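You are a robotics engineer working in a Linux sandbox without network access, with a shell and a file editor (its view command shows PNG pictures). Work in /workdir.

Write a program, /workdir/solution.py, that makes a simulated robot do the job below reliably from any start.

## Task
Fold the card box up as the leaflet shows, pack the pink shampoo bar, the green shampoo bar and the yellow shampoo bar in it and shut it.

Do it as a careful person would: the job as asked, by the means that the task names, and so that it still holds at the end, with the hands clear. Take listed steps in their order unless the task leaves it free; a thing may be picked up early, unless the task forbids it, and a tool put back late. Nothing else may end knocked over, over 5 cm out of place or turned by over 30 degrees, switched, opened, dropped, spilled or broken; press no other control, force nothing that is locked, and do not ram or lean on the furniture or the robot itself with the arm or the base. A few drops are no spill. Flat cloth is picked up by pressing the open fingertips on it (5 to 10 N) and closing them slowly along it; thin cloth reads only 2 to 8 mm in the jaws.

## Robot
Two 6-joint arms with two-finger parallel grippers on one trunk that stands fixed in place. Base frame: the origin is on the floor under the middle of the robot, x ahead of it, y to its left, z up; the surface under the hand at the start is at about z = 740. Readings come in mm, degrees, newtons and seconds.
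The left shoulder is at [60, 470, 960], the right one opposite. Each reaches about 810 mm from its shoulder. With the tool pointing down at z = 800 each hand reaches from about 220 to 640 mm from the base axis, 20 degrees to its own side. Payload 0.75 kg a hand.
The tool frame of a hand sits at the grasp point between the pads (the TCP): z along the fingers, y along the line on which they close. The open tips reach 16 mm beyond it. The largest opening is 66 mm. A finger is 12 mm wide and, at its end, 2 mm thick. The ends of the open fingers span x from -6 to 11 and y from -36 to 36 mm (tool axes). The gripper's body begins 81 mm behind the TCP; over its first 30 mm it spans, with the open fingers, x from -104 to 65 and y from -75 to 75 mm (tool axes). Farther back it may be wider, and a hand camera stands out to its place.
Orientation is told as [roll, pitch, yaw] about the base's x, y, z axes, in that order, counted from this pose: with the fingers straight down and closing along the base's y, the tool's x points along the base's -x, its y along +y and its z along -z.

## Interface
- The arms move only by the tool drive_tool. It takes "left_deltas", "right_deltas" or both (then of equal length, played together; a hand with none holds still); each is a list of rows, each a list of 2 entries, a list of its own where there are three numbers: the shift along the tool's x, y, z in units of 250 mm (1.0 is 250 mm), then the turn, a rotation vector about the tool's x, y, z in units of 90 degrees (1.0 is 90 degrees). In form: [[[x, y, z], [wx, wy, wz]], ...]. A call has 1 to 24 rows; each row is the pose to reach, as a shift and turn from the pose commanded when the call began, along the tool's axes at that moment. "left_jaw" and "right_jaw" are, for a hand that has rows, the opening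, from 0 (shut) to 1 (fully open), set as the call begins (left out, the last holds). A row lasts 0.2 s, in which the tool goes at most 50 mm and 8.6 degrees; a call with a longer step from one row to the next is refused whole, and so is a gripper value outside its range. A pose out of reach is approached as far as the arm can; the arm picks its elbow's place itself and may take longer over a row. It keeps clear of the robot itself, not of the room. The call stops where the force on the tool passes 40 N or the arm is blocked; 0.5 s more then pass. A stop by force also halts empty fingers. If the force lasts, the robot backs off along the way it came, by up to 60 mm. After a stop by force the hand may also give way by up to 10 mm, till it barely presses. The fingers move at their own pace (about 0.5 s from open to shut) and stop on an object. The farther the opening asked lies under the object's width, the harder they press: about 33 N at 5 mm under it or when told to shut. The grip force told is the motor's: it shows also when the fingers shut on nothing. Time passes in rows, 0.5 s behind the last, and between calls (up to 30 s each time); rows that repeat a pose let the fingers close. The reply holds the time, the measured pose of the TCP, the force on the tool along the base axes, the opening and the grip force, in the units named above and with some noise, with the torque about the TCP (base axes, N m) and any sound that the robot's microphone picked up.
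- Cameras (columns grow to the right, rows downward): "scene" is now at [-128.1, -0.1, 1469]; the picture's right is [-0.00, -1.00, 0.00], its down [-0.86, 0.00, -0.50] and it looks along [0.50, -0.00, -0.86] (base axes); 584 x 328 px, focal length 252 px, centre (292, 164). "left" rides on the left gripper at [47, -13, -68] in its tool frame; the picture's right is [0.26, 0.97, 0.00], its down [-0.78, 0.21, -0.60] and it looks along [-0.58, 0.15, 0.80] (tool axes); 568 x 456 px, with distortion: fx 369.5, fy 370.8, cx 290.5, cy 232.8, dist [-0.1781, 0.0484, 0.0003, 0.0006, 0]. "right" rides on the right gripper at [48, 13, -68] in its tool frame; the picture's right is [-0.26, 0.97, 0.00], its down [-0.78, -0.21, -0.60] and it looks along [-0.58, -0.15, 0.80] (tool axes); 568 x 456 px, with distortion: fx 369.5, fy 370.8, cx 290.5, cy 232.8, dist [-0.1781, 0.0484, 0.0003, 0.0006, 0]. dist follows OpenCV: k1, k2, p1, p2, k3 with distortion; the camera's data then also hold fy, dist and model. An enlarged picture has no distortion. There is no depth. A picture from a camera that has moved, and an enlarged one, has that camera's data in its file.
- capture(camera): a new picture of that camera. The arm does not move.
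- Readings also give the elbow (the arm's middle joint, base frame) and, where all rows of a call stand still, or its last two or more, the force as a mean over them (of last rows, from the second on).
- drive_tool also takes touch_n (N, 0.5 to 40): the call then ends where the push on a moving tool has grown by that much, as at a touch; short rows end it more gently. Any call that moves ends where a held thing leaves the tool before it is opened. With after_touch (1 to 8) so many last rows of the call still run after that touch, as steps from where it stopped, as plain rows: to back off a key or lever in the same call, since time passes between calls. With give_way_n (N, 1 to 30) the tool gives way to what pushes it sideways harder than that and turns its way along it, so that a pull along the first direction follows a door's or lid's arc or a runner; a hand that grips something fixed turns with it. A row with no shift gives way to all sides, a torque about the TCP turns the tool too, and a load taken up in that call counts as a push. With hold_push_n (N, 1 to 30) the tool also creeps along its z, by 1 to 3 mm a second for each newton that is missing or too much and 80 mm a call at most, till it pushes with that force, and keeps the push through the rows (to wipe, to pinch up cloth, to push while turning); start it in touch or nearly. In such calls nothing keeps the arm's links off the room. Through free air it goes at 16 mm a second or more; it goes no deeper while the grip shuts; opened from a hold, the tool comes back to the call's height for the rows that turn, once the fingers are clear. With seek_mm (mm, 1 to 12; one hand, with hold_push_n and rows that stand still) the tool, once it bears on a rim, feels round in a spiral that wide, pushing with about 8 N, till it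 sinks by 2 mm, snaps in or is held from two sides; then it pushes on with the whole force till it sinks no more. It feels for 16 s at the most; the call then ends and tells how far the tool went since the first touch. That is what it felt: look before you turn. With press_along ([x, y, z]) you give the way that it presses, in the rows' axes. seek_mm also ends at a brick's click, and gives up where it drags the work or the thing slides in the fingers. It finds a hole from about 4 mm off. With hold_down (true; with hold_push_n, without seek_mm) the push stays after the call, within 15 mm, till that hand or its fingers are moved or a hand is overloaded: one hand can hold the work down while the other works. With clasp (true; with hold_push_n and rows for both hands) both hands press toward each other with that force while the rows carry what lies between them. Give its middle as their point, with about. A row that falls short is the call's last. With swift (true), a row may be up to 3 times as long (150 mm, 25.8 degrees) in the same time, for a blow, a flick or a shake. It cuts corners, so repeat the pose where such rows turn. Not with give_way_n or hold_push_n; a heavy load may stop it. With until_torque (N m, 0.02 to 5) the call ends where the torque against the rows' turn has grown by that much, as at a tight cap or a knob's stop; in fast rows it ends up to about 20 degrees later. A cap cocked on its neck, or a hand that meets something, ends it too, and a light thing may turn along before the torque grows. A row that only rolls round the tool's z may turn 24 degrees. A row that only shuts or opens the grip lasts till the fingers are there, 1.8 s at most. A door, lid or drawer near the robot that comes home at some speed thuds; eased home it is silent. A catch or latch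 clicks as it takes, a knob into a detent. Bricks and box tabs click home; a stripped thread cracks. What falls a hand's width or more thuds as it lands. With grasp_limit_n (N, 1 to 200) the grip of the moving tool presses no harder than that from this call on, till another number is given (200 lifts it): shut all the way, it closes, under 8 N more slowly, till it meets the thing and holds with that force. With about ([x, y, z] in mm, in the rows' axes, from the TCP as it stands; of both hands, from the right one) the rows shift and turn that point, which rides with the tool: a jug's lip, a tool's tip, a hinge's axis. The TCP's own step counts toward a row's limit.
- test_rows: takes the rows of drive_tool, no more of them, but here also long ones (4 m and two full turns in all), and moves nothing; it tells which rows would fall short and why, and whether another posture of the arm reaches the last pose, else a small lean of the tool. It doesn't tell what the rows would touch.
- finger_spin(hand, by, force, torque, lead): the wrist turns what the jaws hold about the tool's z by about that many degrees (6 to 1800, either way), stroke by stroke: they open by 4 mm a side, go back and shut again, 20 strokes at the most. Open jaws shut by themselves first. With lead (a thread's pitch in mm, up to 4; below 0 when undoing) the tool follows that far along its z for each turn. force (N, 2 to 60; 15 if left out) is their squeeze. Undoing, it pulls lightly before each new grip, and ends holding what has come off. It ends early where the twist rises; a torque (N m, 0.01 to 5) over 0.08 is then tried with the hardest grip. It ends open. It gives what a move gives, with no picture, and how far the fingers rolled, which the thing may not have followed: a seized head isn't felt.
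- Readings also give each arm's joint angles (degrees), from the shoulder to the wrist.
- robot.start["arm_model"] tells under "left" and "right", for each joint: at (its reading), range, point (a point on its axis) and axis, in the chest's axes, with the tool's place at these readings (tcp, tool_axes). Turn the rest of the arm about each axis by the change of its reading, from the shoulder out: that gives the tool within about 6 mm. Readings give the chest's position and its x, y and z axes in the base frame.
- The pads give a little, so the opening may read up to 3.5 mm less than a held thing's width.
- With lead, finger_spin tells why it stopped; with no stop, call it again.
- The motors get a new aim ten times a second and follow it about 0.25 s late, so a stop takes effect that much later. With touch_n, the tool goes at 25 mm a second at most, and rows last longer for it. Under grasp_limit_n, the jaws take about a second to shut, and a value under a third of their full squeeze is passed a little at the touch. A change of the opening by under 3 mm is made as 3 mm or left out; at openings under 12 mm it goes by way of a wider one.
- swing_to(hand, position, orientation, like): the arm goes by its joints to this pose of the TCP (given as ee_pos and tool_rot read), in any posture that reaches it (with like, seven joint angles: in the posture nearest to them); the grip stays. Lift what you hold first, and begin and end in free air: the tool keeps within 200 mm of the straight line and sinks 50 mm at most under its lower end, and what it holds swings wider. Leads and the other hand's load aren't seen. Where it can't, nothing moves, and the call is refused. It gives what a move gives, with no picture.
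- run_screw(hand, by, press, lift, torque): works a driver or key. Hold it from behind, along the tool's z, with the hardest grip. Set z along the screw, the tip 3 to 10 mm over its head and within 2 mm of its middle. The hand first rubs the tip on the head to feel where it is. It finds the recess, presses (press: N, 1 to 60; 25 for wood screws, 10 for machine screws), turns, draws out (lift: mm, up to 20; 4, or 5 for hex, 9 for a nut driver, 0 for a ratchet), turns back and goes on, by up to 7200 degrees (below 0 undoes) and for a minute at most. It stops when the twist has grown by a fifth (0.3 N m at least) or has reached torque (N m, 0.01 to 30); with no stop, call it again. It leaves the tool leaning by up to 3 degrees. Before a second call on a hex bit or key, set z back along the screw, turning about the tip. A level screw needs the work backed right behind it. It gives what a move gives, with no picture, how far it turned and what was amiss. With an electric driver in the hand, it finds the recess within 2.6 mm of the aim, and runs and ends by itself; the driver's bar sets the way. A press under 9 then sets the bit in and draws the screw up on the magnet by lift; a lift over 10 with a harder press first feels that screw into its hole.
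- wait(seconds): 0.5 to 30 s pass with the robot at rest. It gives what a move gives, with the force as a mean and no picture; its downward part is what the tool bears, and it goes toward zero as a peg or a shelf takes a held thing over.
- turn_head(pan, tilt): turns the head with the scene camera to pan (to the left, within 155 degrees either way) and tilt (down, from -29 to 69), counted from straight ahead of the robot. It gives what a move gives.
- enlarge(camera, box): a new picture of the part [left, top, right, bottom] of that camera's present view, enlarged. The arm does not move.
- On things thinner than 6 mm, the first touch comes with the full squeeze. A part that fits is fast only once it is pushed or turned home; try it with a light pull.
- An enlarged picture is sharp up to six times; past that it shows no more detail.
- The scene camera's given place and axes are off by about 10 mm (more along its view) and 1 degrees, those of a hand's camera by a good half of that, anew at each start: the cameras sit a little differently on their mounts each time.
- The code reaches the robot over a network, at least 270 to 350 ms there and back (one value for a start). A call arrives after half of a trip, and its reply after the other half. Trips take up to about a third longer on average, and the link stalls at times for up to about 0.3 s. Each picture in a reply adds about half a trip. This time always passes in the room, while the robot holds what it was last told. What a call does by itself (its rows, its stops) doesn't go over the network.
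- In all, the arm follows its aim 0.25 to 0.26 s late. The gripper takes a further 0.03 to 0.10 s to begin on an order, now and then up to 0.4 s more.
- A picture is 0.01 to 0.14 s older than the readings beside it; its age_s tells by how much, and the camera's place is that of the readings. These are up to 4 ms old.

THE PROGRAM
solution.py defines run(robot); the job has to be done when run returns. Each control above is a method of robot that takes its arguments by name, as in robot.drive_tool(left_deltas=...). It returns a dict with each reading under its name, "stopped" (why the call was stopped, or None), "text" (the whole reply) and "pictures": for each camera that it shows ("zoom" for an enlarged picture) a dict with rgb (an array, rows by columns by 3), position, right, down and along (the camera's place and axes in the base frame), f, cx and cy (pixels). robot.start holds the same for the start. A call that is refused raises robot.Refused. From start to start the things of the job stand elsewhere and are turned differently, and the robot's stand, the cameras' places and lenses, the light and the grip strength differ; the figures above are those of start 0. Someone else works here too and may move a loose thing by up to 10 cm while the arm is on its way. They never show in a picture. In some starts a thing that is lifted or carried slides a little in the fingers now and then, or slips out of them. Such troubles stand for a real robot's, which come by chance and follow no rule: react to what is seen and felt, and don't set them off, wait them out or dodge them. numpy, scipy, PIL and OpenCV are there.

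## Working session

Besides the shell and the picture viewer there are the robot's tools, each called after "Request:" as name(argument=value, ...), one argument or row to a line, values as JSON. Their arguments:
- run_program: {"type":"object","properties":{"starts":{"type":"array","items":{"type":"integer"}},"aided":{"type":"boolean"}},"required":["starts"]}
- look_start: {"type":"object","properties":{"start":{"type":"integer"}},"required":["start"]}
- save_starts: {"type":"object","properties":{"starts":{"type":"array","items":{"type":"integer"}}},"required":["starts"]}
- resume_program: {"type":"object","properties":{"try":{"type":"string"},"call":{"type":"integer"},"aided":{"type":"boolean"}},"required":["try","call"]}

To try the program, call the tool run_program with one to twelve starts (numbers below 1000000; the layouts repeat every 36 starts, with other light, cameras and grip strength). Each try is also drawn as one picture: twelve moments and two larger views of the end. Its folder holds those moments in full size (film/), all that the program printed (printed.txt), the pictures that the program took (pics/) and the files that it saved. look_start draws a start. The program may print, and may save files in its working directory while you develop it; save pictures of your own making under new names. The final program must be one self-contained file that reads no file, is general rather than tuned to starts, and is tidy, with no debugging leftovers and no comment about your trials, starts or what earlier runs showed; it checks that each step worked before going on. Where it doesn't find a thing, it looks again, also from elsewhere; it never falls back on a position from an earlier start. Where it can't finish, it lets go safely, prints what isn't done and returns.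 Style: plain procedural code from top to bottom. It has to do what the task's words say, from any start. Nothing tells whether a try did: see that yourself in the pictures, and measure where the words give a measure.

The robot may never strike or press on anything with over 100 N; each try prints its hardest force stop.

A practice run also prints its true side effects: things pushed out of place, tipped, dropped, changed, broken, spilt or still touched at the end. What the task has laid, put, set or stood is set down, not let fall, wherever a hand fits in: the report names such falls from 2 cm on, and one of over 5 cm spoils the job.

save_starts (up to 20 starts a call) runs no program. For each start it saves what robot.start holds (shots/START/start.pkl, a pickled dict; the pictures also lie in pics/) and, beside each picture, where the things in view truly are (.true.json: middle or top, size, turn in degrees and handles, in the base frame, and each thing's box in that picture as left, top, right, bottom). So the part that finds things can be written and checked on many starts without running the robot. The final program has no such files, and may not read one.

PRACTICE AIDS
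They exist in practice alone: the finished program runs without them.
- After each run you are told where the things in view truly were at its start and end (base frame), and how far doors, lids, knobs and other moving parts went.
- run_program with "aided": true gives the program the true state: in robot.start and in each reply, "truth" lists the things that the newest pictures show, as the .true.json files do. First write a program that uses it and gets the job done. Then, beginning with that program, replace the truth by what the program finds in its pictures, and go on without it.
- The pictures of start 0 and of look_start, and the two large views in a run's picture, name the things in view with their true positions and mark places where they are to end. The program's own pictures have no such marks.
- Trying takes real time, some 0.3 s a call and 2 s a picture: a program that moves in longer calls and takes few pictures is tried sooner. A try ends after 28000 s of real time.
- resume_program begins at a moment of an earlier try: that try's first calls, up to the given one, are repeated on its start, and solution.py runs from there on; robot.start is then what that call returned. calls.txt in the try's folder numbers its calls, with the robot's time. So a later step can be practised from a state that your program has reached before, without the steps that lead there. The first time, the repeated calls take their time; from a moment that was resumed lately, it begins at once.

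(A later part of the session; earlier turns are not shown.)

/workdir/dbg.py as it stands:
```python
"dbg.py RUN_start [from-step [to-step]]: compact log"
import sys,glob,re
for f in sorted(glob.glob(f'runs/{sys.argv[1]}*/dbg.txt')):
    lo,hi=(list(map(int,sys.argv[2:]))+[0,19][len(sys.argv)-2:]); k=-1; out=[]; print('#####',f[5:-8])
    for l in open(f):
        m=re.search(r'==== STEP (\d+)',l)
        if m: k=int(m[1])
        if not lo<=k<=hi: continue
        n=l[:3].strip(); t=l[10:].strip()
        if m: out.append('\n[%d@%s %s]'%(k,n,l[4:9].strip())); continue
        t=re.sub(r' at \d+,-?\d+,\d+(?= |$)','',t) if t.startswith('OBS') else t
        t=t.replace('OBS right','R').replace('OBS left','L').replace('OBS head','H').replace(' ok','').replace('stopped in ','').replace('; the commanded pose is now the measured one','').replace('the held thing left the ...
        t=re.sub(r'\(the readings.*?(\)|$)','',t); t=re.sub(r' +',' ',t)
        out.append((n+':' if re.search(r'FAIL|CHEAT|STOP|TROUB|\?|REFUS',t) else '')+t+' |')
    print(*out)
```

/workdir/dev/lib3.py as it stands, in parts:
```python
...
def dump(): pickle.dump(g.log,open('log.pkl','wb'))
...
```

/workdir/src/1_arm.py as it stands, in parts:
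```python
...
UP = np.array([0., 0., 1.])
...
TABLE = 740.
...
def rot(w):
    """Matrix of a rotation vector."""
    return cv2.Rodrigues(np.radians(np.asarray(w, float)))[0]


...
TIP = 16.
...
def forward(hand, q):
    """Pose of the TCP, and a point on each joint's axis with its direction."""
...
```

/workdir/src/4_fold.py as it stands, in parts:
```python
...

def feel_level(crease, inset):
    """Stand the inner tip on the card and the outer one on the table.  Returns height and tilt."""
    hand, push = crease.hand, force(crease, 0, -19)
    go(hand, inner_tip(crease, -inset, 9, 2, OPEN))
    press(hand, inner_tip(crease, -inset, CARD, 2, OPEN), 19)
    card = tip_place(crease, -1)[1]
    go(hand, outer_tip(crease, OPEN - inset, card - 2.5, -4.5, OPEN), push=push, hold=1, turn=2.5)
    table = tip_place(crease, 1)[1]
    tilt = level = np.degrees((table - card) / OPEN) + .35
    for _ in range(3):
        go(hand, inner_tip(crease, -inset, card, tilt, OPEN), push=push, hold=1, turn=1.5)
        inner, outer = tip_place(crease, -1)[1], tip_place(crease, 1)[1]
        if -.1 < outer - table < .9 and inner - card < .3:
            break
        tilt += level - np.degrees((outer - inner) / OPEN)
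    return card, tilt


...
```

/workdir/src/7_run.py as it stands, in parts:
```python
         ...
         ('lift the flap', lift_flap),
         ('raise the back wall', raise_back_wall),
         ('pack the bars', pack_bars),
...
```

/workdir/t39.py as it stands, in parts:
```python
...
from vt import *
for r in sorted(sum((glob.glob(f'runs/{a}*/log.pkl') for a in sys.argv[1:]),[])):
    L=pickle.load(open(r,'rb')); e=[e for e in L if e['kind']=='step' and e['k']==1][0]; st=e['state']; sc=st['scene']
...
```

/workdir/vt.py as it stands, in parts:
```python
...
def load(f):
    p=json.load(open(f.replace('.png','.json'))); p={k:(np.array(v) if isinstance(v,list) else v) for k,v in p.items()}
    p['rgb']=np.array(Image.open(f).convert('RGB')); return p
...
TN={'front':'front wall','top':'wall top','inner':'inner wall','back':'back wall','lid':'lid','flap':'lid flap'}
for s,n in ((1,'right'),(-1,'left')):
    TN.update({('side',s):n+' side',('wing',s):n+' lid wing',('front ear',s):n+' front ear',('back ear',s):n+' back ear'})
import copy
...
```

```bash
cd /workdir; export OMP_NUM_THREADS=1 OPENBLAS_NUM_THREADS=1; cat > t42.py <<'E'
"first strokes: features and outcome (truth at the next picture that shows the panel)"
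from vt import *
import collections
rows=[]
for r in sorted(sum((glob.glob(f'runs/{a}*/log.pkl') for a in sys.argv[1:]),[])):
    L=pickle.load(open(r,'rb')); k=-1
    for i,e in enumerate(L):
        if e['kind']=='step': k=e['k']; st=e['state']
        if k in(1,2,6,7,8) and e['kind']=='move' and e['who'].startswith('feel_level') and i+2<len(L) and L[i+1].get('who','').startswith('stroke'):
            j=i
            while L[j-1].get('who','').startswith('feel_level'): j-=1
            m=i+1
            while m+1<len(L) and L[m+1].get('who','')==L[i+1]['who']: m+=1
            c,t=L[m],L[m+1]
            pre=[x for x in L[:i] if x['kind']=='pic'][-1]; post=[x for x in L[i:] if x['kind']=='pic'][:1]
            if not post or not pre['T']: continue
            names=[TN[n] for n in ({1:[('side',1),('side',-1)],2:[('side',1),('side',-1)],6:[('wing',-1)],7:[('wing',1)],8:['flap']}[k])]
            d=[(post[0]['T'][n]['now']-pre['T'][n]['now'],pre['T'][n]['now']) for n in names if n in pre['T'] and n in post[0]['T'] and pre['T'][n]['now']<20]
            if not d or max(d)[1]>5: continue
            def tips(e):
                p,R=forward('right',e['read']+e['offset'])[:2]; T=[p+R@(0,s*e['w']/2,TIP) for s in(1,-1)]
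                T.sort(key=lambda q:np.linalg.norm((q-e['est'][0]-rot(UP*e['est'][1])@((0,0,0) if k<3 else (0,190,0)))[:2])); return [q[2]-TABLE for q in T]
            card=tips(L[j+1])[0]; table=tips(L[j+2])[1]; a,b=tips(c); a0,b0=tips(e)
            rows.append((r[5:-8].replace('start',''),k,max(d)[0]>8,c['w'],card,card-table,a-card,b-table,b0-table,c['f'],t['f'],i-j-2,max(d)[0]))
pickle.dump(rows,open('t42.pkl','wb'))
A=np.array([r[1:] for r in rows],float); H='k ok w card card-table inner-card outer-table outer0 f f_end nlevel d'.split()
for k in (1,2,6,7,8):
    B=A[A[:,0]==k]; print(k,len(B),'ok %.2f'%B[:,1].mean())
    for ok in (1,0): print('   ',ok,np.round(B[B[:,1]==ok][:,2:].mean(0),2).tolist(),'sd',np.round(B[B[:,1]==ok][:,2:8].std(0),2).tolist())
print(H[2:])
for c in range(2,9):
    q=np.quantile(A[:,c],np.linspace(0,1,7)); print(H[c].ljust(12),' '.join('%.1f..%.1f:%.2f'%(lo,hi,A[(A[:,c]>=lo)&(A[:,c]<=hi),1].mean()) for lo,hi in zip(q,q[1:])))
C=collections.Counter((r[0],r[1]) for r in rows if not r[2]); print(sorted(collections.Counter(C.values()).items()),[k for k,v in C.items() if v>2])
E
python3 t42.py 110 102 101 100 09 089 087 086 085
```

```text
1 95 ok 0.68
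    1 [56.25, 3.64, 2.82, -0.05, 0.6, 0.28, 8.02, 5.37, 1.09, 16.11] sd [1.45, 1.13, 0.24, 0.16, 0.22, 0.24]
    0 [56.27, 3.89, 2.83, -0.04, 0.6, 0.22, 7.65, 0.06, 1.03, 3.36] sd [1.69, 1.26, 0.28, 0.14, 0.24, 0.21]
2 104 ok 0.69
    1 [54.13, 3.59, 2.86, -0.14, 0.85, 0.33, 8.25, 7.36, 1.04, 16.53] sd [1.38, 0.96, 0.51, 0.15, 0.47, 0.22]
    0 [59.41, 3.88, 3.92, -0.18, 0.75, 0.35, 8.22, 0.06, 1.22, 1.81] sd [4.71, 0.98, 1.25, 0.21, 0.28, 0.27]
6 119 ok 0.51
    1 [56.61, 3.63, 2.77, -0.04, 0.68, 0.3, 8.03, 2.09, 1.18, 15.17] sd [1.88, 1.31, 0.27, 0.15, 0.22, 0.22]
    0 [53.93, 4.15, 2.96, -0.26, 0.67, 0.39, 6.79, 0.05, 1.5, 2.32] sd [6.99, 1.75, 0.72, 0.63, 0.36, 0.55]
7 108 ok 0.67
    1 [55.19, 3.4, 2.71, -0.19, 0.79, 0.37, 8.19, 6.34, 1.08, 21.33] sd [1.47, 0.97, 0.2, 0.18, 0.2, 0.22]
    0 [54.43, 3.08, 2.6, -0.09, 0.97, 0.6, 7.8, 0.07, 1.0, 1.64] sd [1.22, 1.13, 0.27, 0.16, 0.16, 0.17]
8 113 ok 0.53
    1 [54.66, 3.39, 2.65, -0.13, 0.7, 0.3, 8.24, 6.22, 1.0, 20.93] sd [1.34, 1.08, 0.2, 0.16, 0.2, 0.22]
    0 [54.06, 3.57, 2.52, -0.02, 0.82, 0.33, 8.04, 0.06, 1.04, 2.06] sd [1.21, 1.1, 0.2, 0.18, 0.18, 0.2]
['w', 'card', 'card-table', 'inner-card', 'outer-table', 'outer0', 'f', 'f_end', 'nlevel', 'd']
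w            36.0..53.6:0.54 53.6..54.5:0.64 54.5..55.1:0.63 55.1..56.1:0.70 56.1..57.3:0.61 57.3..65.8:0.52
card         -0.5..2.7:0.64 2.7..3.1:0.62 3.1..3.7:0.64 3.7..4.1:0.67 4.1..4.5:0.57 4.5..7.6:0.53
card-table   1.9..2.5:0.43 2.5..2.6:0.60 2.6..2.7:0.68 2.7..2.8:0.68 2.8..3.0:0.76 3.0..5.8:0.53
inner-card   -3.0..-0.3:0.57 -0.3..-0.2:0.74 -0.2..-0.1:0.61 -0.1..-0.0:0.66 -0.0..0.1:0.66 0.1..0.4:0.44
outer-table  -1.2..0.5:0.63 0.5..0.6:0.74 0.6..0.7:0.62 0.7..0.8:0.54 0.8..1.0:0.59 1.0..3.3:0.53
outer0       -1.1..0.1:0.60 0.1..0.2:0.68 0.2..0.3:0.69 0.3..0.4:0.62 0.4..0.6:0.60 0.6..2.6:0.49
f            0.0..7.1:0.42 7.1..7.6:0.69 7.6..8.1:0.68 8.1..8.6:0.69 8.6..9.2:0.63 9.2..10.1:0.59
[(1, 106), (2, 23), (3, 6), (4, 3), (5, 2), (6, 1), (11, 1)] [('086_14', 6), ('087_0', 8), ('087_14', 6), ('087_22', 6), ('087_30', 1), ('089_34', 2), ('093_161', 6), ('093_177', 2), ('093_178', 2), ('102_198', 7), ('102_203', 1), ('110_227', 8), ('110_228', 8)]
```

```bash
cd /workdir; export OMP_NUM_THREADS=1 OPENBLAS_NUM_THREADS=1; cat > t43.py <<'E'
"ears and sides: estimate/truth at later steps, and the back wall's rest"
from vt import *
R=[]
for r in sorted(sum((glob.glob(f'runs/{a}*/log.pkl') for a in sys.argv[1:]),[])):
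    L=pickle.load(open(r,'rb')); S={}
    for e in L:
        if e['kind']=='step': S.setdefault(e['k'],e)
    if not(4 in S and 9 in S and 10 in S) or not S[4]['T']: continue
    t=lambda k,n:S[k]['T'].get(TN[n],{}).get('now',np.nan); m=lambda k,n:S[k]['state']['box']['angle'][n]
    s=r[5:-8].replace('start','').ljust(8)
    for n in [('back ear',-1),('back ear',1)]: s+=' b%+d %3.0f/%3.0f>%3.0f/%3.0f'%(n[1],m(4,n),t(4,n),m(9,n),t(9,n))
    for n in [('side',-1),('side',1)]: s+=' s%+d %3.0f/%3.0f'%(n[1],m(9,n),t(9,n))
    s+=' B %3.0f/%3.0f L %3.0f/%3.0f'%(m(10,'back'),t(10,'back'),m(10,'lid'),t(10,'lid'))
    R.append((min(t(9,('back ear',-1)),t(9,('back ear',1))),s,[(m(4,n),t(4,n),m(9,n),t(9,n)) for n in [('back ear',-1),('back ear',1)]],t(10,'back')))
R.sort(key=lambda x:x[0])
for x in R[:14]+R[-6:]: print(x[1])
A=np.array([x[2] for x in R]); print(len(R),np.nanmean(A,0),np.nanstd(A,0),'err',np.nanstd(A[...,0]-A[...,1],0),np.nanmin(A[...,1]-A[...,0],0),np.nanmax(A[...,1]-A[...,0],0)); print(np.sort([x[3] for x in R]).round())
E
python3 t43.py 110 102 101 100 09 089 087 086 085
```

```text
089_29   b-1  89/ 90> 89/ 90 b+1  88/ 90> 88/ 89 s-1  88/ 89 s+1  89/ 90 B  35/ 38 L   2/ -1
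093_159  b-1  89/ 91> 89/ 91 b+1  88/ 90> 88/ 89 s-1  87/ 89 s+1  86/ 89 B  36/ 38 L   1/ -1
093_174  b-1  88/ 90> 88/ 89 b+1  88/ 90> 88/ 90 s-1  88/ 89 s+1  89/ 90 B  35/ 38 L   1/ -1
087_27   b-1  88/ 90> 88/ 90 b+1  88/ 91> 88/ 90 s-1  86/ 89 s+1  87/ 89 B  33/ 37 L   3/ -1
093_177  b-1  89/ 90> 89/ 90 b+1  90/ 91> 90/ 91 s-1  89/ 89 s+1  86/ 89 B  36/ 37 L   2/ -1
085_3    b-1  88/ 90> 88/ 90 b+1  89/ 91> 89/ 91 s-1  87/ 89 s+1  89/ 90 B  30/ 25 L   4/ 16
087_22   b-1  90/ 91> 90/ 91 b+1  87/ 90> 87/ 90 s-1  87/ 89 s+1  88/ 90 B  26/ 38 L  24/ -1
102_188  b-1  89/ 91> 89/ 91 b+1  89/ 90> 89/ 90 s-1  88/ 89 s+1  87/ 89 B  34/ 38 L   3/ -1
086_16   b-1  89/ 91> 89/ 90 b+1  88/ 90> 88/ 90 s-1  88/ 89 s+1  87/ 89 B  33/ 37 L   3/ -1
086_20   b-1  90/ 91> 90/ 91 b+1  89/ 90> 89/ 90 s-1  88/ 89 s+1  88/ 90 B  33/ 38 L   5/ -1
086_24   b-1  89/ 91> 89/ 91 b+1  88/ 90> 88/ 90 s-1  88/ 89 s+1  89/ 90 B  33/ 38 L   5/ -1
087_30   b-1  89/ 90> 89/ 90 b+1  89/ 91> 89/ 91 s-1  87/ 89 s+1  86/ 89 B  34/ 37 L   2/ -1
089_5    b-1  89/ 90> 89/ 90 b+1  89/ 91> 89/ 91 s-1  90/ 89 s+1  87/ 89 B  37/ 38 L   1/ -1
093_163  b-1  89/ 90> 89/ 90 b+1  91/ 91> 91/ 91 s-1  89/ 89 s+1  86/ 89 B  36/ 38 L   2/ -1
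102_201  b-1  89/ 91> 89/ 90 b+1  90/ 91> 90/ 90 s-1  88/ 89 s+1  89/ 90 B  37/ 37 L   0/ -1
085_17   b-1  89/ 91> 89/ 90 b+1  89/ 91> 89/ 91 s-1  87/ 89 s+1  87/ 89 B  30/ 26 L   7/ 16
086_26   b-1  89/ 91> 89/ 90 b+1  89/ 91> 89/ 91 s-1  87/ 89 s+1  89/ 90 B  30/ 38 L  12/  2
087_15   b-1  90/ 91> 90/ 91 b+1  89/ 91> 89/ 90 s-1  87/ 89 s+1  88/ 89 B  34/ 37 L   2/ -1
089_33   b-1  89/ 91> 89/ 90 b+1  89/ 91> 89/ 91 s-1  88/ 89 s+1  90/ 90 B  37/ 38 L   1/ -1
110_223  b-1  91/ 91> 91/ 91 b+1  89/ 91> 89/ 90 s-1  93/ 92 s+1  83/ 89 B  53/ 38 L  -0/ -1
73 [[89.  90.5 89.  90.2]
 [88.7 90.6 88.7 90.3]] [[0.5 0.4 0.5 0.4]
 [0.6 0.5 0.6 0.4]] err [0.3 0.5] [-0.3  0.8] [2.1 3.7]
[ 9. 11. 14. 25. 26. 27. 27. 36. 37. 37. 37. 37. 37. 37. 37. 37. 37. 37. 37. 37. 38. 38. 38. 38. 38. 38. 38. 38. 38. 38. 38. 38. 38. 38. 38. 38. 38. 38. 38. 38. 38. 38. 38. 38. 38. 38. 38. 38. 38.
 38. 38. 38. 38. 38. 38. 38. 38. 38. 38. 38. 38. 38. 38. 38. 39. 39. 39. 39. 39. 39. 39. 39. 39.]
```

```bash
cd /workdir; export OMP_NUM_THREADS=1 OPENBLAS_NUM_THREADS=1; cat >> t43.py <<'E'
for x in R:
    if x[3]<35: print(x[1])
E
python3 t43.py 110 102 101 100 09 089 087 086 085 | tail -7; cat runs/109_start226/printed.txt; ls runs/109_start226; ls runs/109_start226/pics/*.png | xargs -n1 basename | tr '\n' ' ' | sed 's/.png//g'; cat sheet.py
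```

```text
085_3    b-1  88/ 90> 88/ 90 b+1  89/ 91> 89/ 91 s-1  87/ 89 s+1  89/ 90 B  30/ 25 L   4/ 16
085_5    b-1  89/ 90> 89/ 90 b+1  89/ 91> 89/ 91 s-1  87/ 89 s+1  88/ 89 B  24/ 14 L   8/ 30
085_2    b-1  89/ 90> 89/ 90 b+1  88/ 90> 88/ 90 s-1  89/ 89 s+1  88/ 90 B  39/ 11 L  -1/ 27
085_6    b-1  89/ 91> 89/ 91 b+1  88/ 90> 88/ 90 s-1  87/ 89 s+1  87/ 89 B  32/ 27 L   9/ 17
085_10   b-1  89/ 91> 89/ 91 b+1  89/ 90> 89/ 90 s-1  86/ 89 s+1  87/ 89 B  33/ 27 L   1/ 15
085_28   b-1  89/ 90> 89/ 90 b+1  89/ 91> 89/ 91 s-1  88/ 89 s+1  86/ 89 B  23/  9 L   8/ 29
085_17   b-1  89/ 91> 89/ 90 b+1  89/ 91> 89/ 91 s-1  87/ 89 s+1  87/ 89 B  30/ 26 L   7/ 16
Trying to shut the lid: the lid does not stay shut.
Trying to shut the lid: the top of the front wall was missed.
Trying to shut the lid: the box is not seen as it should be.
Trying to shut the lid: the box is not seen as it should be.
Not done: shut the lid, put the board back.
calls.txt
film
film.png
pics
printed.txt
solution.py
000_left 000_right 000_scene 007_scene 008_zoom 009_zoom 013_left 016_left 018_left 020_left 023_left 026_left 028_left 031_left 033_left 036_left 038_left 046_right 049_right 052_right 054_right 057_right 061_right 064_right 066_right 069_right 071_right 074_right 077_zoom 079_zoom 081_zoom 091_zoom 110_zoom 126_zoom 129_right 156_zoom 157_zoom 167_zoom 184_zoom 199_zoom 223_zoom 250_zoom 251_zoom 260_zoom 305_zoom 309_zoom 326_zoom 328_right 330_right 347_zoom 349_right 351_right 365_zoom 367_right 369_right 376_left 387_zoom 389_right 392_right 394_zoom 403_zoom 408_left 438_zoom 439_zoom 448_zoom 465_zoom 467_right 469_right 485_zoom 487_right 512_zoom 513_zoom 522_zoom 538_zoom 552_zoom 575_zoom 576_zoom 586_zoom 601_zoom 603_right 605_right 623_zoom 625_right 627_right 644_zoom 645_zoom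 654_zoom 657_left 679_zoom 681_right 683_zoom 684_zoom 685_zoom 686_zoom 689_left 692_left 694_left 698_left 701_left 707_zoom 708_zoom 709_zoom 710_zoom 711_zoom 713_left 716_left 718_left 722_left 725_left 732_zoom 733_zoom 734_zoom 735_zoom 736_zoom 739_left 742_left 744_left 748_left 751_left 758_zoom 759_zoom 760_zoom 761_zoom 762_zoom 763_zoom 764_zoom 766_left 796_zoom 799_zoom 800_zoom 801_zoom 802_zoom 804_right 806_right 809_left 827_zoom 828_zoom 829_zoom 832_zoom 833_zoom 834_zoom "sheet.py RUN n.. : contact sheet of pictures (by file number) -> m.png"
import sys,glob,os
from PIL import Image,ImageDraw
d=glob.glob(f'runs/{sys.argv[1]}*')[0]; F=[glob.glob(f'{d}/pics/{int(n):03d}_*.png')[0] for n in sys.argv[2:]]
c=2 if len(F)<=4 else 3; W=1260//c; H=W*2//3
S=Image.new('RGB',(c*W,((len(F)+c-1)//c)*H))
for k,f in enumerate(F):
    im=Image.open(f).convert('RGB'); w,h=im.size
    if w>h*1.5: im=im.crop(((w-h*3//2)//2,0,(w+h*3//2)//2,h))
    im.thumbnail((W,H),Image.LANCZOS)
    ImageDraw.Draw(im).text((4,4),os.path.basename(f),fill='yellow'); S.paste(im,(k%c*W,k//c*H))
S.save('m.png')
```

```bash
cd /workdir; python3 sheet.py 109_start226 305 309 438 654 679 683 > /dev/null; sed -n '1,2000p' runs/109_start226/calls.txt | grep -n -i -E "stop|force|left the" | cut -c1-170 | head -30
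```

```text
(no output)
```

View /workdir/m.png

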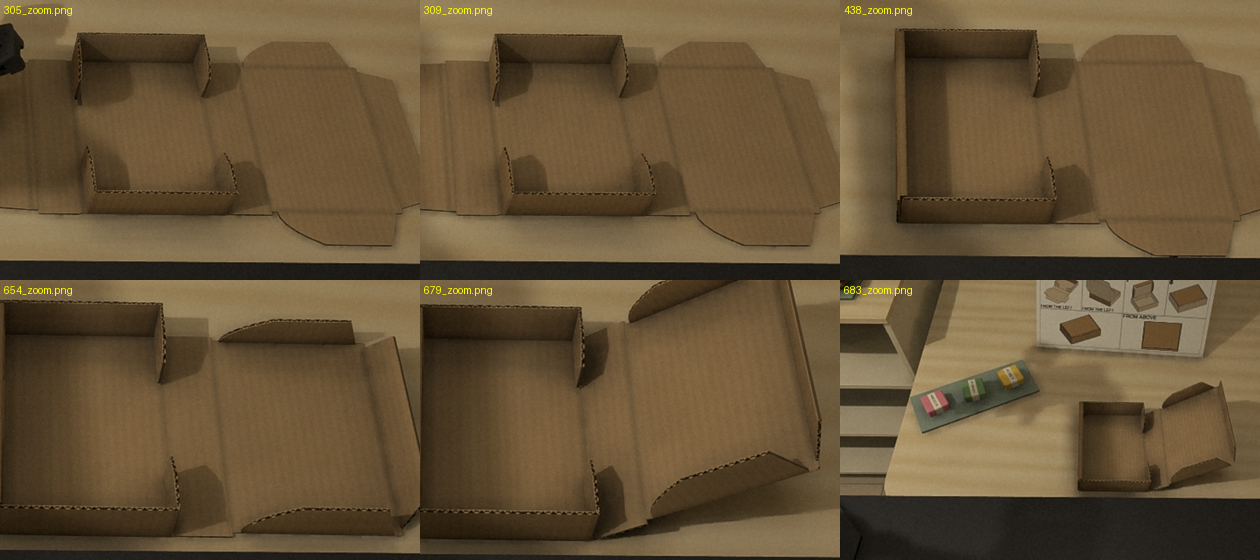

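```bash
cd /workdir; export OMP_NUM_THREADS=1 OPENBLAS_NUM_THREADS=1; python3 dbg.py 085_start28 9 9;  python3 dbg.py 110_start226 9 9
```

```text
##### 085_start28

[9@653 1518s] H 5 -6 0.3 | > carry 180 [360. -60. 740.] | H 6 -6 -0.3 | > pin_front | L 8 -5 -0.1 | 686:H 6 -5 0.1 B 36/9? L 2/29? P 73/72 | 688:R 6 -5 0.8 B 25/9? L 7/29? | 690:R 7 -3 0.3 B 23/9? L 8/29? |
##### 110_start226

[9@600 1372s] H -2 0 -0.1 | > carry 180 [330. -60. 740.] | H -2 -1 -0.5 | > pin_front 15 | L -2 0 -0.5 | H -2 -1 0.4 B 36/38 L 1/-1 P 61/61 |
```

```bash
cd /workdir; export OMP_NUM_THREADS=1 OPENBLAS_NUM_THREADS=1; python3 dbg.py 086_start27 9 9; python3 dbg.py 110_start226 9 10 | cut -c1-100; cat > t44.py <<'E'
"back wall: angles after each move of the step"
from vt import *
for r in sorted(sum((glob.glob(f'runs/{a}*/log.pkl') for a in sys.argv[1:]),[])):
    L=pickle.load(open(r,'rb')); k=-1; s=''; seen=False
    for e in L:
        if e['kind']=='step': k=e['k']
        if k==9 and e['kind']=='move' and e['hand']=='right' and e['who'].startswith('raise_back'):
            p,R=forward('right',e['read']+e['offset'])[:2]; B=rot(UP*e['est'][1]); err=(p-e['aim'][0])@B
            g=lambda n:e['now'].get(TN[n],np.nan)
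            s+=' |%.0f %.0f e%.0f,%.0f'%(g('back'),g('lid'),err[1],err[2])
    print(r[5:-8].replace('start','').ljust(7),s.split('|',4)[-1])
E
python3 t44.py 086 110 102
```

```text
##### 086_start27

[9@645 1484s] H 0 -1 -0.4 | > carry 180 [330. -60. 740.] | H -0 -2 0.2 | > pin_front | L 1 -0 -0.1 | H 0 -2 -0.3 B 29/38 L 11/-1 P 53/58 |
##### 110_start226

[9@600 1372s] H -2 0 -0.1 | > carry 180 [330. -60. 740.] | H -2 -1 -0.5 | > pin_front 15 | L -2 0 -0
[10@634 1458s] BAR head pink at 445,337,748 e0.8 off [4. 0. 0.] -1 tilt 0 | BAR head yellow at 527,1
086_13  nan 1 e1,-0 |nan 0 e-0,-0 |nan 12 e1,1 |nan 3 e0,0 |nan 0 e-0,0 |nan 0 e-1,2 |nan 15 e-2,-2 |nan -0 e1,0
086_14  nan -0 e-1,2 |nan -0 e-0,2 |nan 12 e1,0 |nan 3 e1,1 |nan 0 e0,0 |nan 0 e0,1 |nan 14 e-1,-1 |nan -1 e1,1
086_16  nan 0 e-4,2 |nan -0 e-3,2 |nan 13 e-0,0 |nan 2 e-1,-0 |nan 0 e-0,-0 |nan 0 e1,2 |nan 12 e-0,-1 |nan -1 e-1,-0
086_17  nan 0 e-0,-1 |nan 0 e-1,-0 |nan 11 e0,0 |nan 2 e-1,0 |nan 0 e-2,0 |nan 0 e-1,2 |nan 15 e-2,-3 |nan -1 e-2,0
086_18  nan 0 e0,-1 |nan 1 e-1,1 |nan 12 e1,-0 |nan 2 e-2,1 |nan 0 e-1,1 |nan 0 e-1,1 |nan 14 e-3,-1 |nan -1 e-1,1
086_20  nan 0 e0,-0 |nan 1 e-1,1 |nan 12 e2,0 |nan 3 e-0,1 |nan 0 e-1,1 |nan 0 e0,2 |nan 13 e-0,-1 |nan -0 e0,0
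086_21  nan 0 e-0,-1 |nan 1 e-1,1 |nan 11 e0,1 |nan 2 e-2,2 |nan 0 e-0,1 |nan 0 e-1,3 |nan 12 e0,-1 |nan -1 e1,1
086_24  nan -0 e-4,4 |nan -0 e-2,4 |nan 13 e1,1 |nan 3 e-0,1 |nan -0 e-0,0 |nan -0 e-1,0 |nan 12 e-1,-1 |nan -1 e-1,2
086_25  nan 1 e-0,-2 |nan 1 e-2,-1 |nan 12 e1,-1 |nan 2 e-1,-1 |nan 0 e-1,-1 |nan -0 e-1,1 |nan 14 e-2,-1 |nan -1 e-1,-0
086_26  nan 0 e2,0 |nan 1 e1,1 |nan 12 e0,2 |nan 2 e1,0 |nan 0 e2,0 |nan 0 e-2,1 |nan 16 e-2,-1 |nan 2 e-0,3
086_27  nan 0 e0,-0 |nan 0 e-0,0 |nan 12 e2,1 |nan 2 e1,-1 |nan 0 e2,-1 |nan 0 e-0,-1 |nan 14 e0,-5 |nan -1 e3,0
086_35  nan 1 e0,-0 |nan 1 e-1,1 |nan 12 e-1,1 |nan 2 e-1,1 |nan 0 e-1,-0 |nan 0 e-1,1 |nan 13 e-1,-2 |nan -1 e-1,3
102_184 nan 0 e-2,2 |nan 0 e-1,3 |nan 12 e2,2 |nan 3 e-0,2 |nan -0 e1,2 |nan -0 e-0,3 |nan 12 e0,1 |nan -1 e2,3
102_186 nan 0 e-2,1 |nan 0 e-1,1 |nan 12 e1,2 |nan 3 e-2,1 |nan -0 e-1,1 |nan -0 e-0,-0 |nan 12 e-0,-2 |nan -1 e-2,0
102_188 nan 0 e-0,0 |nan 1 e-1,1 |nan 12 e3,2 |nan 3 e-2,-0 |nan -0 e-2,-1 |nan -0 e-2,-1 |nan 13 e-1,-0 |nan -1 e0,2
102_189 nan 0 e-1,0 |nan 1 e-0,1 |nan 12 e-0,1 |nan 3 e-0,2 |nan -0 e-0,2 |nan -0 e-0,2 |nan 12 e-0,-2 |nan -1 e0,1
102_190 nan 0 e-1,0 |nan 1 e-1,2 |nan 12 e1,1 |nan 3 e-2,2 |nan -0 e-1,2 |nan -0 e-1,1 |nan 13 e-1,-1 |nan -1 e-2,2
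102_194 nan 0 e-2,1 |nan 0 e-2,2 |nan 13 e1,1 |nan 3 e-2,2 |nan -0 e-1,2 |nan -0 e1,1 |nan 13 e-2,-1 |nan -1 e-0,2
102_196 nan 0 e-2,-0 |nan 0 e-2,1 |nan 12 e1,2 |nan 2 e-1,1 |nan -0 e1,0 |nan -0 e-0,1 |nan 12 e-1,-1 |nan -1 e-1,1
102_198 nan 0 e-2,1 |nan 0 e-2,3 |nan 12 e-1,0 |nan 3 e-3,1 |nan 0 e-2,1 |nan 0 e-3,-0 |nan 12 e-3,-1 |nan -1 e-2,2
102_200 nan 0 e-1,-0 |nan 0 e-2,-0 |nan 12 e1,2 |nan 3 e0,0 |nan 0 e2,0 |nan 0 e0,1 |nan 12 e0,0 |nan -1 e-1,0
102_201 nan 1 e-1,-0 |nan 1 e-2,2 |nan 12 e3,-0 |nan 2 e-1,1 |nan -0 e-1,0 |nan -0 e1,1 |nan 12 e-1,-2 |nan -1 e0,2
102_203 nan 0 e-0,0 |nan 0 e-1,0 |nan 12 e2,1 |nan 3 e-0,2 |nan -0 e-0,2 |nan -0 e1,2 |nan 12 e-0,-1 |nan -1 e-1,0
102_204 nan 0 e-1,-0 |nan 1 e-1,1 |nan 12 e2,1 |nan 2 e-1,1 |nan -0 e-1,1 |nan -0 e-0,1 |nan 14 e-2,-1 |nan -1 e-0,1
110_223 nan -0 e-2,2 |nan -0 e-2,5 |0 -0 e-0,5 |0 nan e-0,6 |0 nan e-2,6 |0 nan e-0,5 |0 -0 e-2,5 |0 nan e0,4 |nan -0 e1,-2 |nan -0 e1,-2 |nan -0 e-1,-2 |nan 0 e-5,2 |nan 0 e-2,3 |nan 13 e2,1 |nan 3 e-1,1 |nan -0 e-0,0 |nan -0 e-1,1 |nan 12 e-1,-2 |38 nan e1,2
110_226 nan 0 e0,-0 |nan 1 e-1,1 |nan 12 e1,1 |nan 3 e-2,1 |nan -0 e-1,1 |nan -0 e-0,1 |nan 13 e-0,-0 |nan -1 e-1,2
110_227 nan 0 e-2,2 |nan 0 e-1,2 |nan 12 e4,1 |nan 3 e-1,2 |nan -0 e-0,2 |nan -0 e-1,1 |nan 13 e0,-2 |nan -1 e-0,0
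110_228 nan 0 e-1,2 |nan 0 e-0,1 |nan 13 e2,1 |nan 3 e0,1 |nan -0 e1,1 |nan -0 e1,0 |nan 13 e0,-1 |nan -1 e1,-0
```

```bash
cd /workdir; awk '$1>=590 && $1<=626' runs/109_start226/calls.txt | cut -c1-200; ls runs/109_start226/film; cat runs/109_start226/pics/657_left.json | head -c 600; echo; cat runs/109_start226/pics/679_zoom.json | head -c 600; cat build.py
```

```text
590 1383.3 s drive_tool
591 1384.8 s drive_tool
592 1386.7 s drive_tool
593 1391.3 s drive_tool
594 1391.7 s enlarge
595 1397.3 s drive_tool
596 1397.7 s capture
597 1399.9 s drive_tool
598 1401.7 s drive_tool
599 1404.0 s drive_tool
600 1406.5 s drive_tool
601 1407.8 s drive_tool
602 1409.7 s drive_tool
603 1415.4 s drive_tool
604 1417.5 s drive_tool
605 1423.2 s drive_tool
606 1425.3 s drive_tool
607 1427.6 s drive_tool
608 1430.4 s drive_tool
609 1431.6 s drive_tool
610 1437.3 s drive_tool
611 1439.8 s drive_tool
612 1443.1 s drive_tool
613 1444.2 s drive_tool
614 1445.9 s drive_tool
615 1447.7 s drive_tool
616 1451.7 s drive_tool
617 1454.2 s drive_tool
618 1454.5 s enlarge
619 1460.0 s drive_tool
620 1460.3 s capture
621 1465.3 s drive_tool
622 1465.7 s enlarge
623 1466.3 s enlarge
624 1467.0 s enlarge
625 1467.7 s enlarge
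626 1471.9 s drive_tool
00_0s.png
01_52s.png
02_101s.png
03_171s.png
04_275s.png
05_429s.png
06_597s.png
07_780s.png
08_965s.png
09_1194s.png
10_1472s.png
11_1723s.png
{"position": [178.7, 89.7, 960.3], "right": [-0.2657, 0.738, -0.6203], "down": [0.7774, 0.5445, 0.3147], "along": [0.57, -0.3987, -0.7184], "f": 369.5, "cx": 290.5, "cy": 232.8, "fy": 370.8, "dist": [-0.1781, 0.0484, 0.0003, 0.0006, 0], "model": "radial", "age_s": 0.033}
{"position": [-130.2, -0.1, 1479.1], "right": [-0.0006, -1.0, 0.0], "down": [-0.8484, 0.0005, -0.5293], "along": [0.5293, -0.0003, -0.8484], "f": 1251.0, "cx": 52.7, "cy": 168.8, "age_s": 0.016}import sys,glob,pickle,zlib,base64
# build.py -> final program;  build.py [xN] dev [cheat] [last=K] [tries=N] [from=RUN:K] -> with dev hooks
s=''.join(open(f).read() for f in sorted(glob.glob('src/[0-9]_*.py')))
for f in sys.argv[1:]:
    if f=='cheat': s+='D.cheat=True\n'
    elif f.startswith('from='):
        r,k=f[5:].split(':'); r=glob.glob(f'runs/{r}*')[0]
        e=[e for e in pickle.load(open(r+'/log.pkl','rb')) if e['kind']=='step' and e['k']==int(k)][0]
        s+='D.resume=%r\n'%base64.b64encode(zlib.compress(pickle.dumps(e))); print('resume',r[5:],'call',e['n'])
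    elif f.startswith('at='):
        r,n=f[3:].split(':'); r=glob.glob(f'runs/{r}*')[0]; L=[e for e in pickle.load(open(r+'/log.pkl','rb')) if e['n']<=int(n)]
        e=dict([e for e in L if e['kind']=='step'][-1]); e['state']=[x for x in L if 'state' in x][-1]['state']; e['n']=int(n)
        for m in L:
            if m['kind']=='move':
                e['state']['arms'][m['hand']].update({k:m[k] for k in('sent','aim','q','way')}); e['state']['box'].update(p=m['est'][0],yaw=m['est'][1])
        s+='D.resume=%r\n'%base64.b64encode(zlib.compress(pickle.dumps(e))); print('resume',r[5:],'call',n)
    elif '=' in f: s+='D.'+f+'\n'
    else: s+=open('src/%s.py'%f).read()
open('solution.py','w').write(s); compile(s,'solution.py','exec'); print(s.count('\n'),'lines')
```

```bash
cd /workdir; cat > src/probe.py <<'E'
def run(robot):
    r = robot.capture(camera='scene')
    for t in r['truth']:
        if 'card' in t['name']:
            print(t['name'][9:], {k: v for k, v in t.items() if k in ('now', 'centre', 'yaw', 'tilt')} if t['name'] == 'card box' else t.get('now'), end=' | ')
    print({k: v for k, v in r.items() if k.endswith(('ee_pos', 'width', 'contact_force'))})
    robot.enlarge(camera='scene', box=[230, 130, 430, 260])
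E
cp src/probe.py solution.py
```

```text
(no output)
```

Request:
resume_program(
  try="109_start226",
  call=605,
  aided=true,
)

```text
start 226: the program ran to its end; ended at 1425 s after 2 calls; force stops 0; side effects: bar box flap is still touched; bar box roll is still touched; picture: runs/111_start226/film.png
truly, at the start (base frame, mm): card box middle [337.0, -142.0, 741.0], turned -168.0 degrees; shampoo bar middle [442.0, 337.0, 759.0], turned -148.0 degrees; card box inside top [337.0, -143.0, 743.0], turned -168.0 degrees; shampoo bar middle [482.0, 256.0, 759.0], turned -162.0 degrees; shampoo bar middle [522.0, 175.0, 759.0], turned -151.0 degrees; drying board middle [482.0, 256.0, 744.0], turned -154.0 degrees; card box front wall middle [318.0, -49.0, 741.0], turned to -0.0 degrees (shut 90.0, open 0.0); card box wall top middle [313.0, -24.0, 741.0], turned to -0.0 degrees (shut 90.0, open 0.0); card box inner wall middle [308.0, 1.0, 741.0], turned to 0.0 degrees (shut 90.0, open 0.0); card box right front ear middle [201.0, -71.0, 741.0], turned to -0.0 degrees (shut 90.0, open 0.0); card box right side middle [220.0, -166.0, 741.0], turned to 0.0 degrees (shut 90.0, open 0.0); card box left front ear middle [434.0, -23.0, 741.0], turned to -0.0 degrees (shut 90.0, open 0.0); card box left side middle [454.0, -118.0, 741.0], turned to 0.0 degrees (shut 90.0, open 0.0); card box back wall middle [356.0, -234.0, 741.0], turned to -0.0 degrees (shut 90.0, open 0.0); card box right back ear middle [239.0, -258.0, 741.0], turned to 0.0 degrees (shut 90.0, open 0.0); card box left back ear middle [472.0, -209.0, 741.0], turned to 0.0 degrees (shut 90.0, open 0.0)
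truly, at the end (base frame, mm): card box middle [332.0, -60.0, 742.0], turned 180.0 degrees; shampoo bar middle [442.0, 337.0, 759.0], turned -148.0 degrees; card box inside top [332.0, -62.0, 743.0], turned 180.0 degrees; shampoo bar middle [482.0, 256.0, 759.0], turned -162.0 degrees; shampoo bar middle [522.0, 175.0, 759.0], turned -151.0 degrees; card box wall top middle [332.0, 9.0, 787.0], turned to 87.6 degrees (shut 90.0, open 0.0); card box lid flap middle [331.0, -193.0, 917.0], turned to 65.1 degrees (shut 90.0, open 0.0); card box inner wall middle [332.0, 5.0, 765.0], turned to 91.4 degrees (shut 90.0, open 0.0); card box front wall middle [332.0, 12.0, 764.0], turned to 89.4 degrees (shut 90.0, open 0.0); card box left front ear middle [400.0, 8.0, 764.0], turned to 89.6 degrees (shut 90.0, open 0.0); card box lid middle [331.0, -181.0, 842.0], turned to 12.8 degrees (shut 90.0, open 0.0); card box left side middle [428.0, -61.0, 765.0], turned to 89.1 degrees (shut 90.0, open 0.0); card box right side middle [235.0, -60.0, 765.0], turned to 90.0 degrees (shut 90.0, open 0.0); card box right lid wing middle [240.0, -166.0, 851.0], turned to 93.6 degrees (shut 90.0, open 0.0); card box left back ear middle [403.0, -128.0, 765.0], turned to 90.5 degrees (shut 90.0, open 0.0); card box back wall middle [331.0, -145.0, 761.0], turned to 55.5 degrees (shut 90.0, open 0.0)
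truly, parts that move: card box front wall turns from 90 (shut) to 0 (open) degrees: -0 at the start, -1.4 to 90.8 on the way, 89.4 at the end; card box wall top turns from 90 (shut) to 0 (open) degrees: -0 at the start, -0.2 to 119.8 on the way, 87.6 at the end; card box inner wall turns from 90 (shut) to 0 (open) degrees: 0 at the start, -1.6 to 108.9 on the way, 91.4 at the end; card box right front ear turns from 90 (shut) to 0 (open) degrees: -0 at the start, -37.3 to 155.8 on the way, 89.6 at the end; card box right side turns from 90 (shut) to 0 (open) degrees: 0 at the start, 0 to 150.5 on the way, 90 at the end; card box left front ear turns from 90 (shut) to 0 (open) degrees: -0 at the start, -23 to 155.9 on the way, 89.6 at the end; card box left side turns from 90 (shut) to 0 (open) degrees: 0 at the start, 0 to 146.5 on the way, 89.1 at the end; card box back wall turns from 90 (shut) to 0 (open) degrees: -0 at the start, -0.6 to 55.5 on the way, 55.5 at the end
 {'centre': [332.0, -60.0, 742.0], 'yaw': 180.0, 'tilt': 0} | inside None | wall top 87.6 | lid flap 65.1 | inner wall 91.5 | front wall 89.4 | left front ear 89.6 | right front ear 89.6 | lid 13.2 | left side 89.1 | left lid wing 95.1 | right side 90.0 | right lid wing 93.6 | {}
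```

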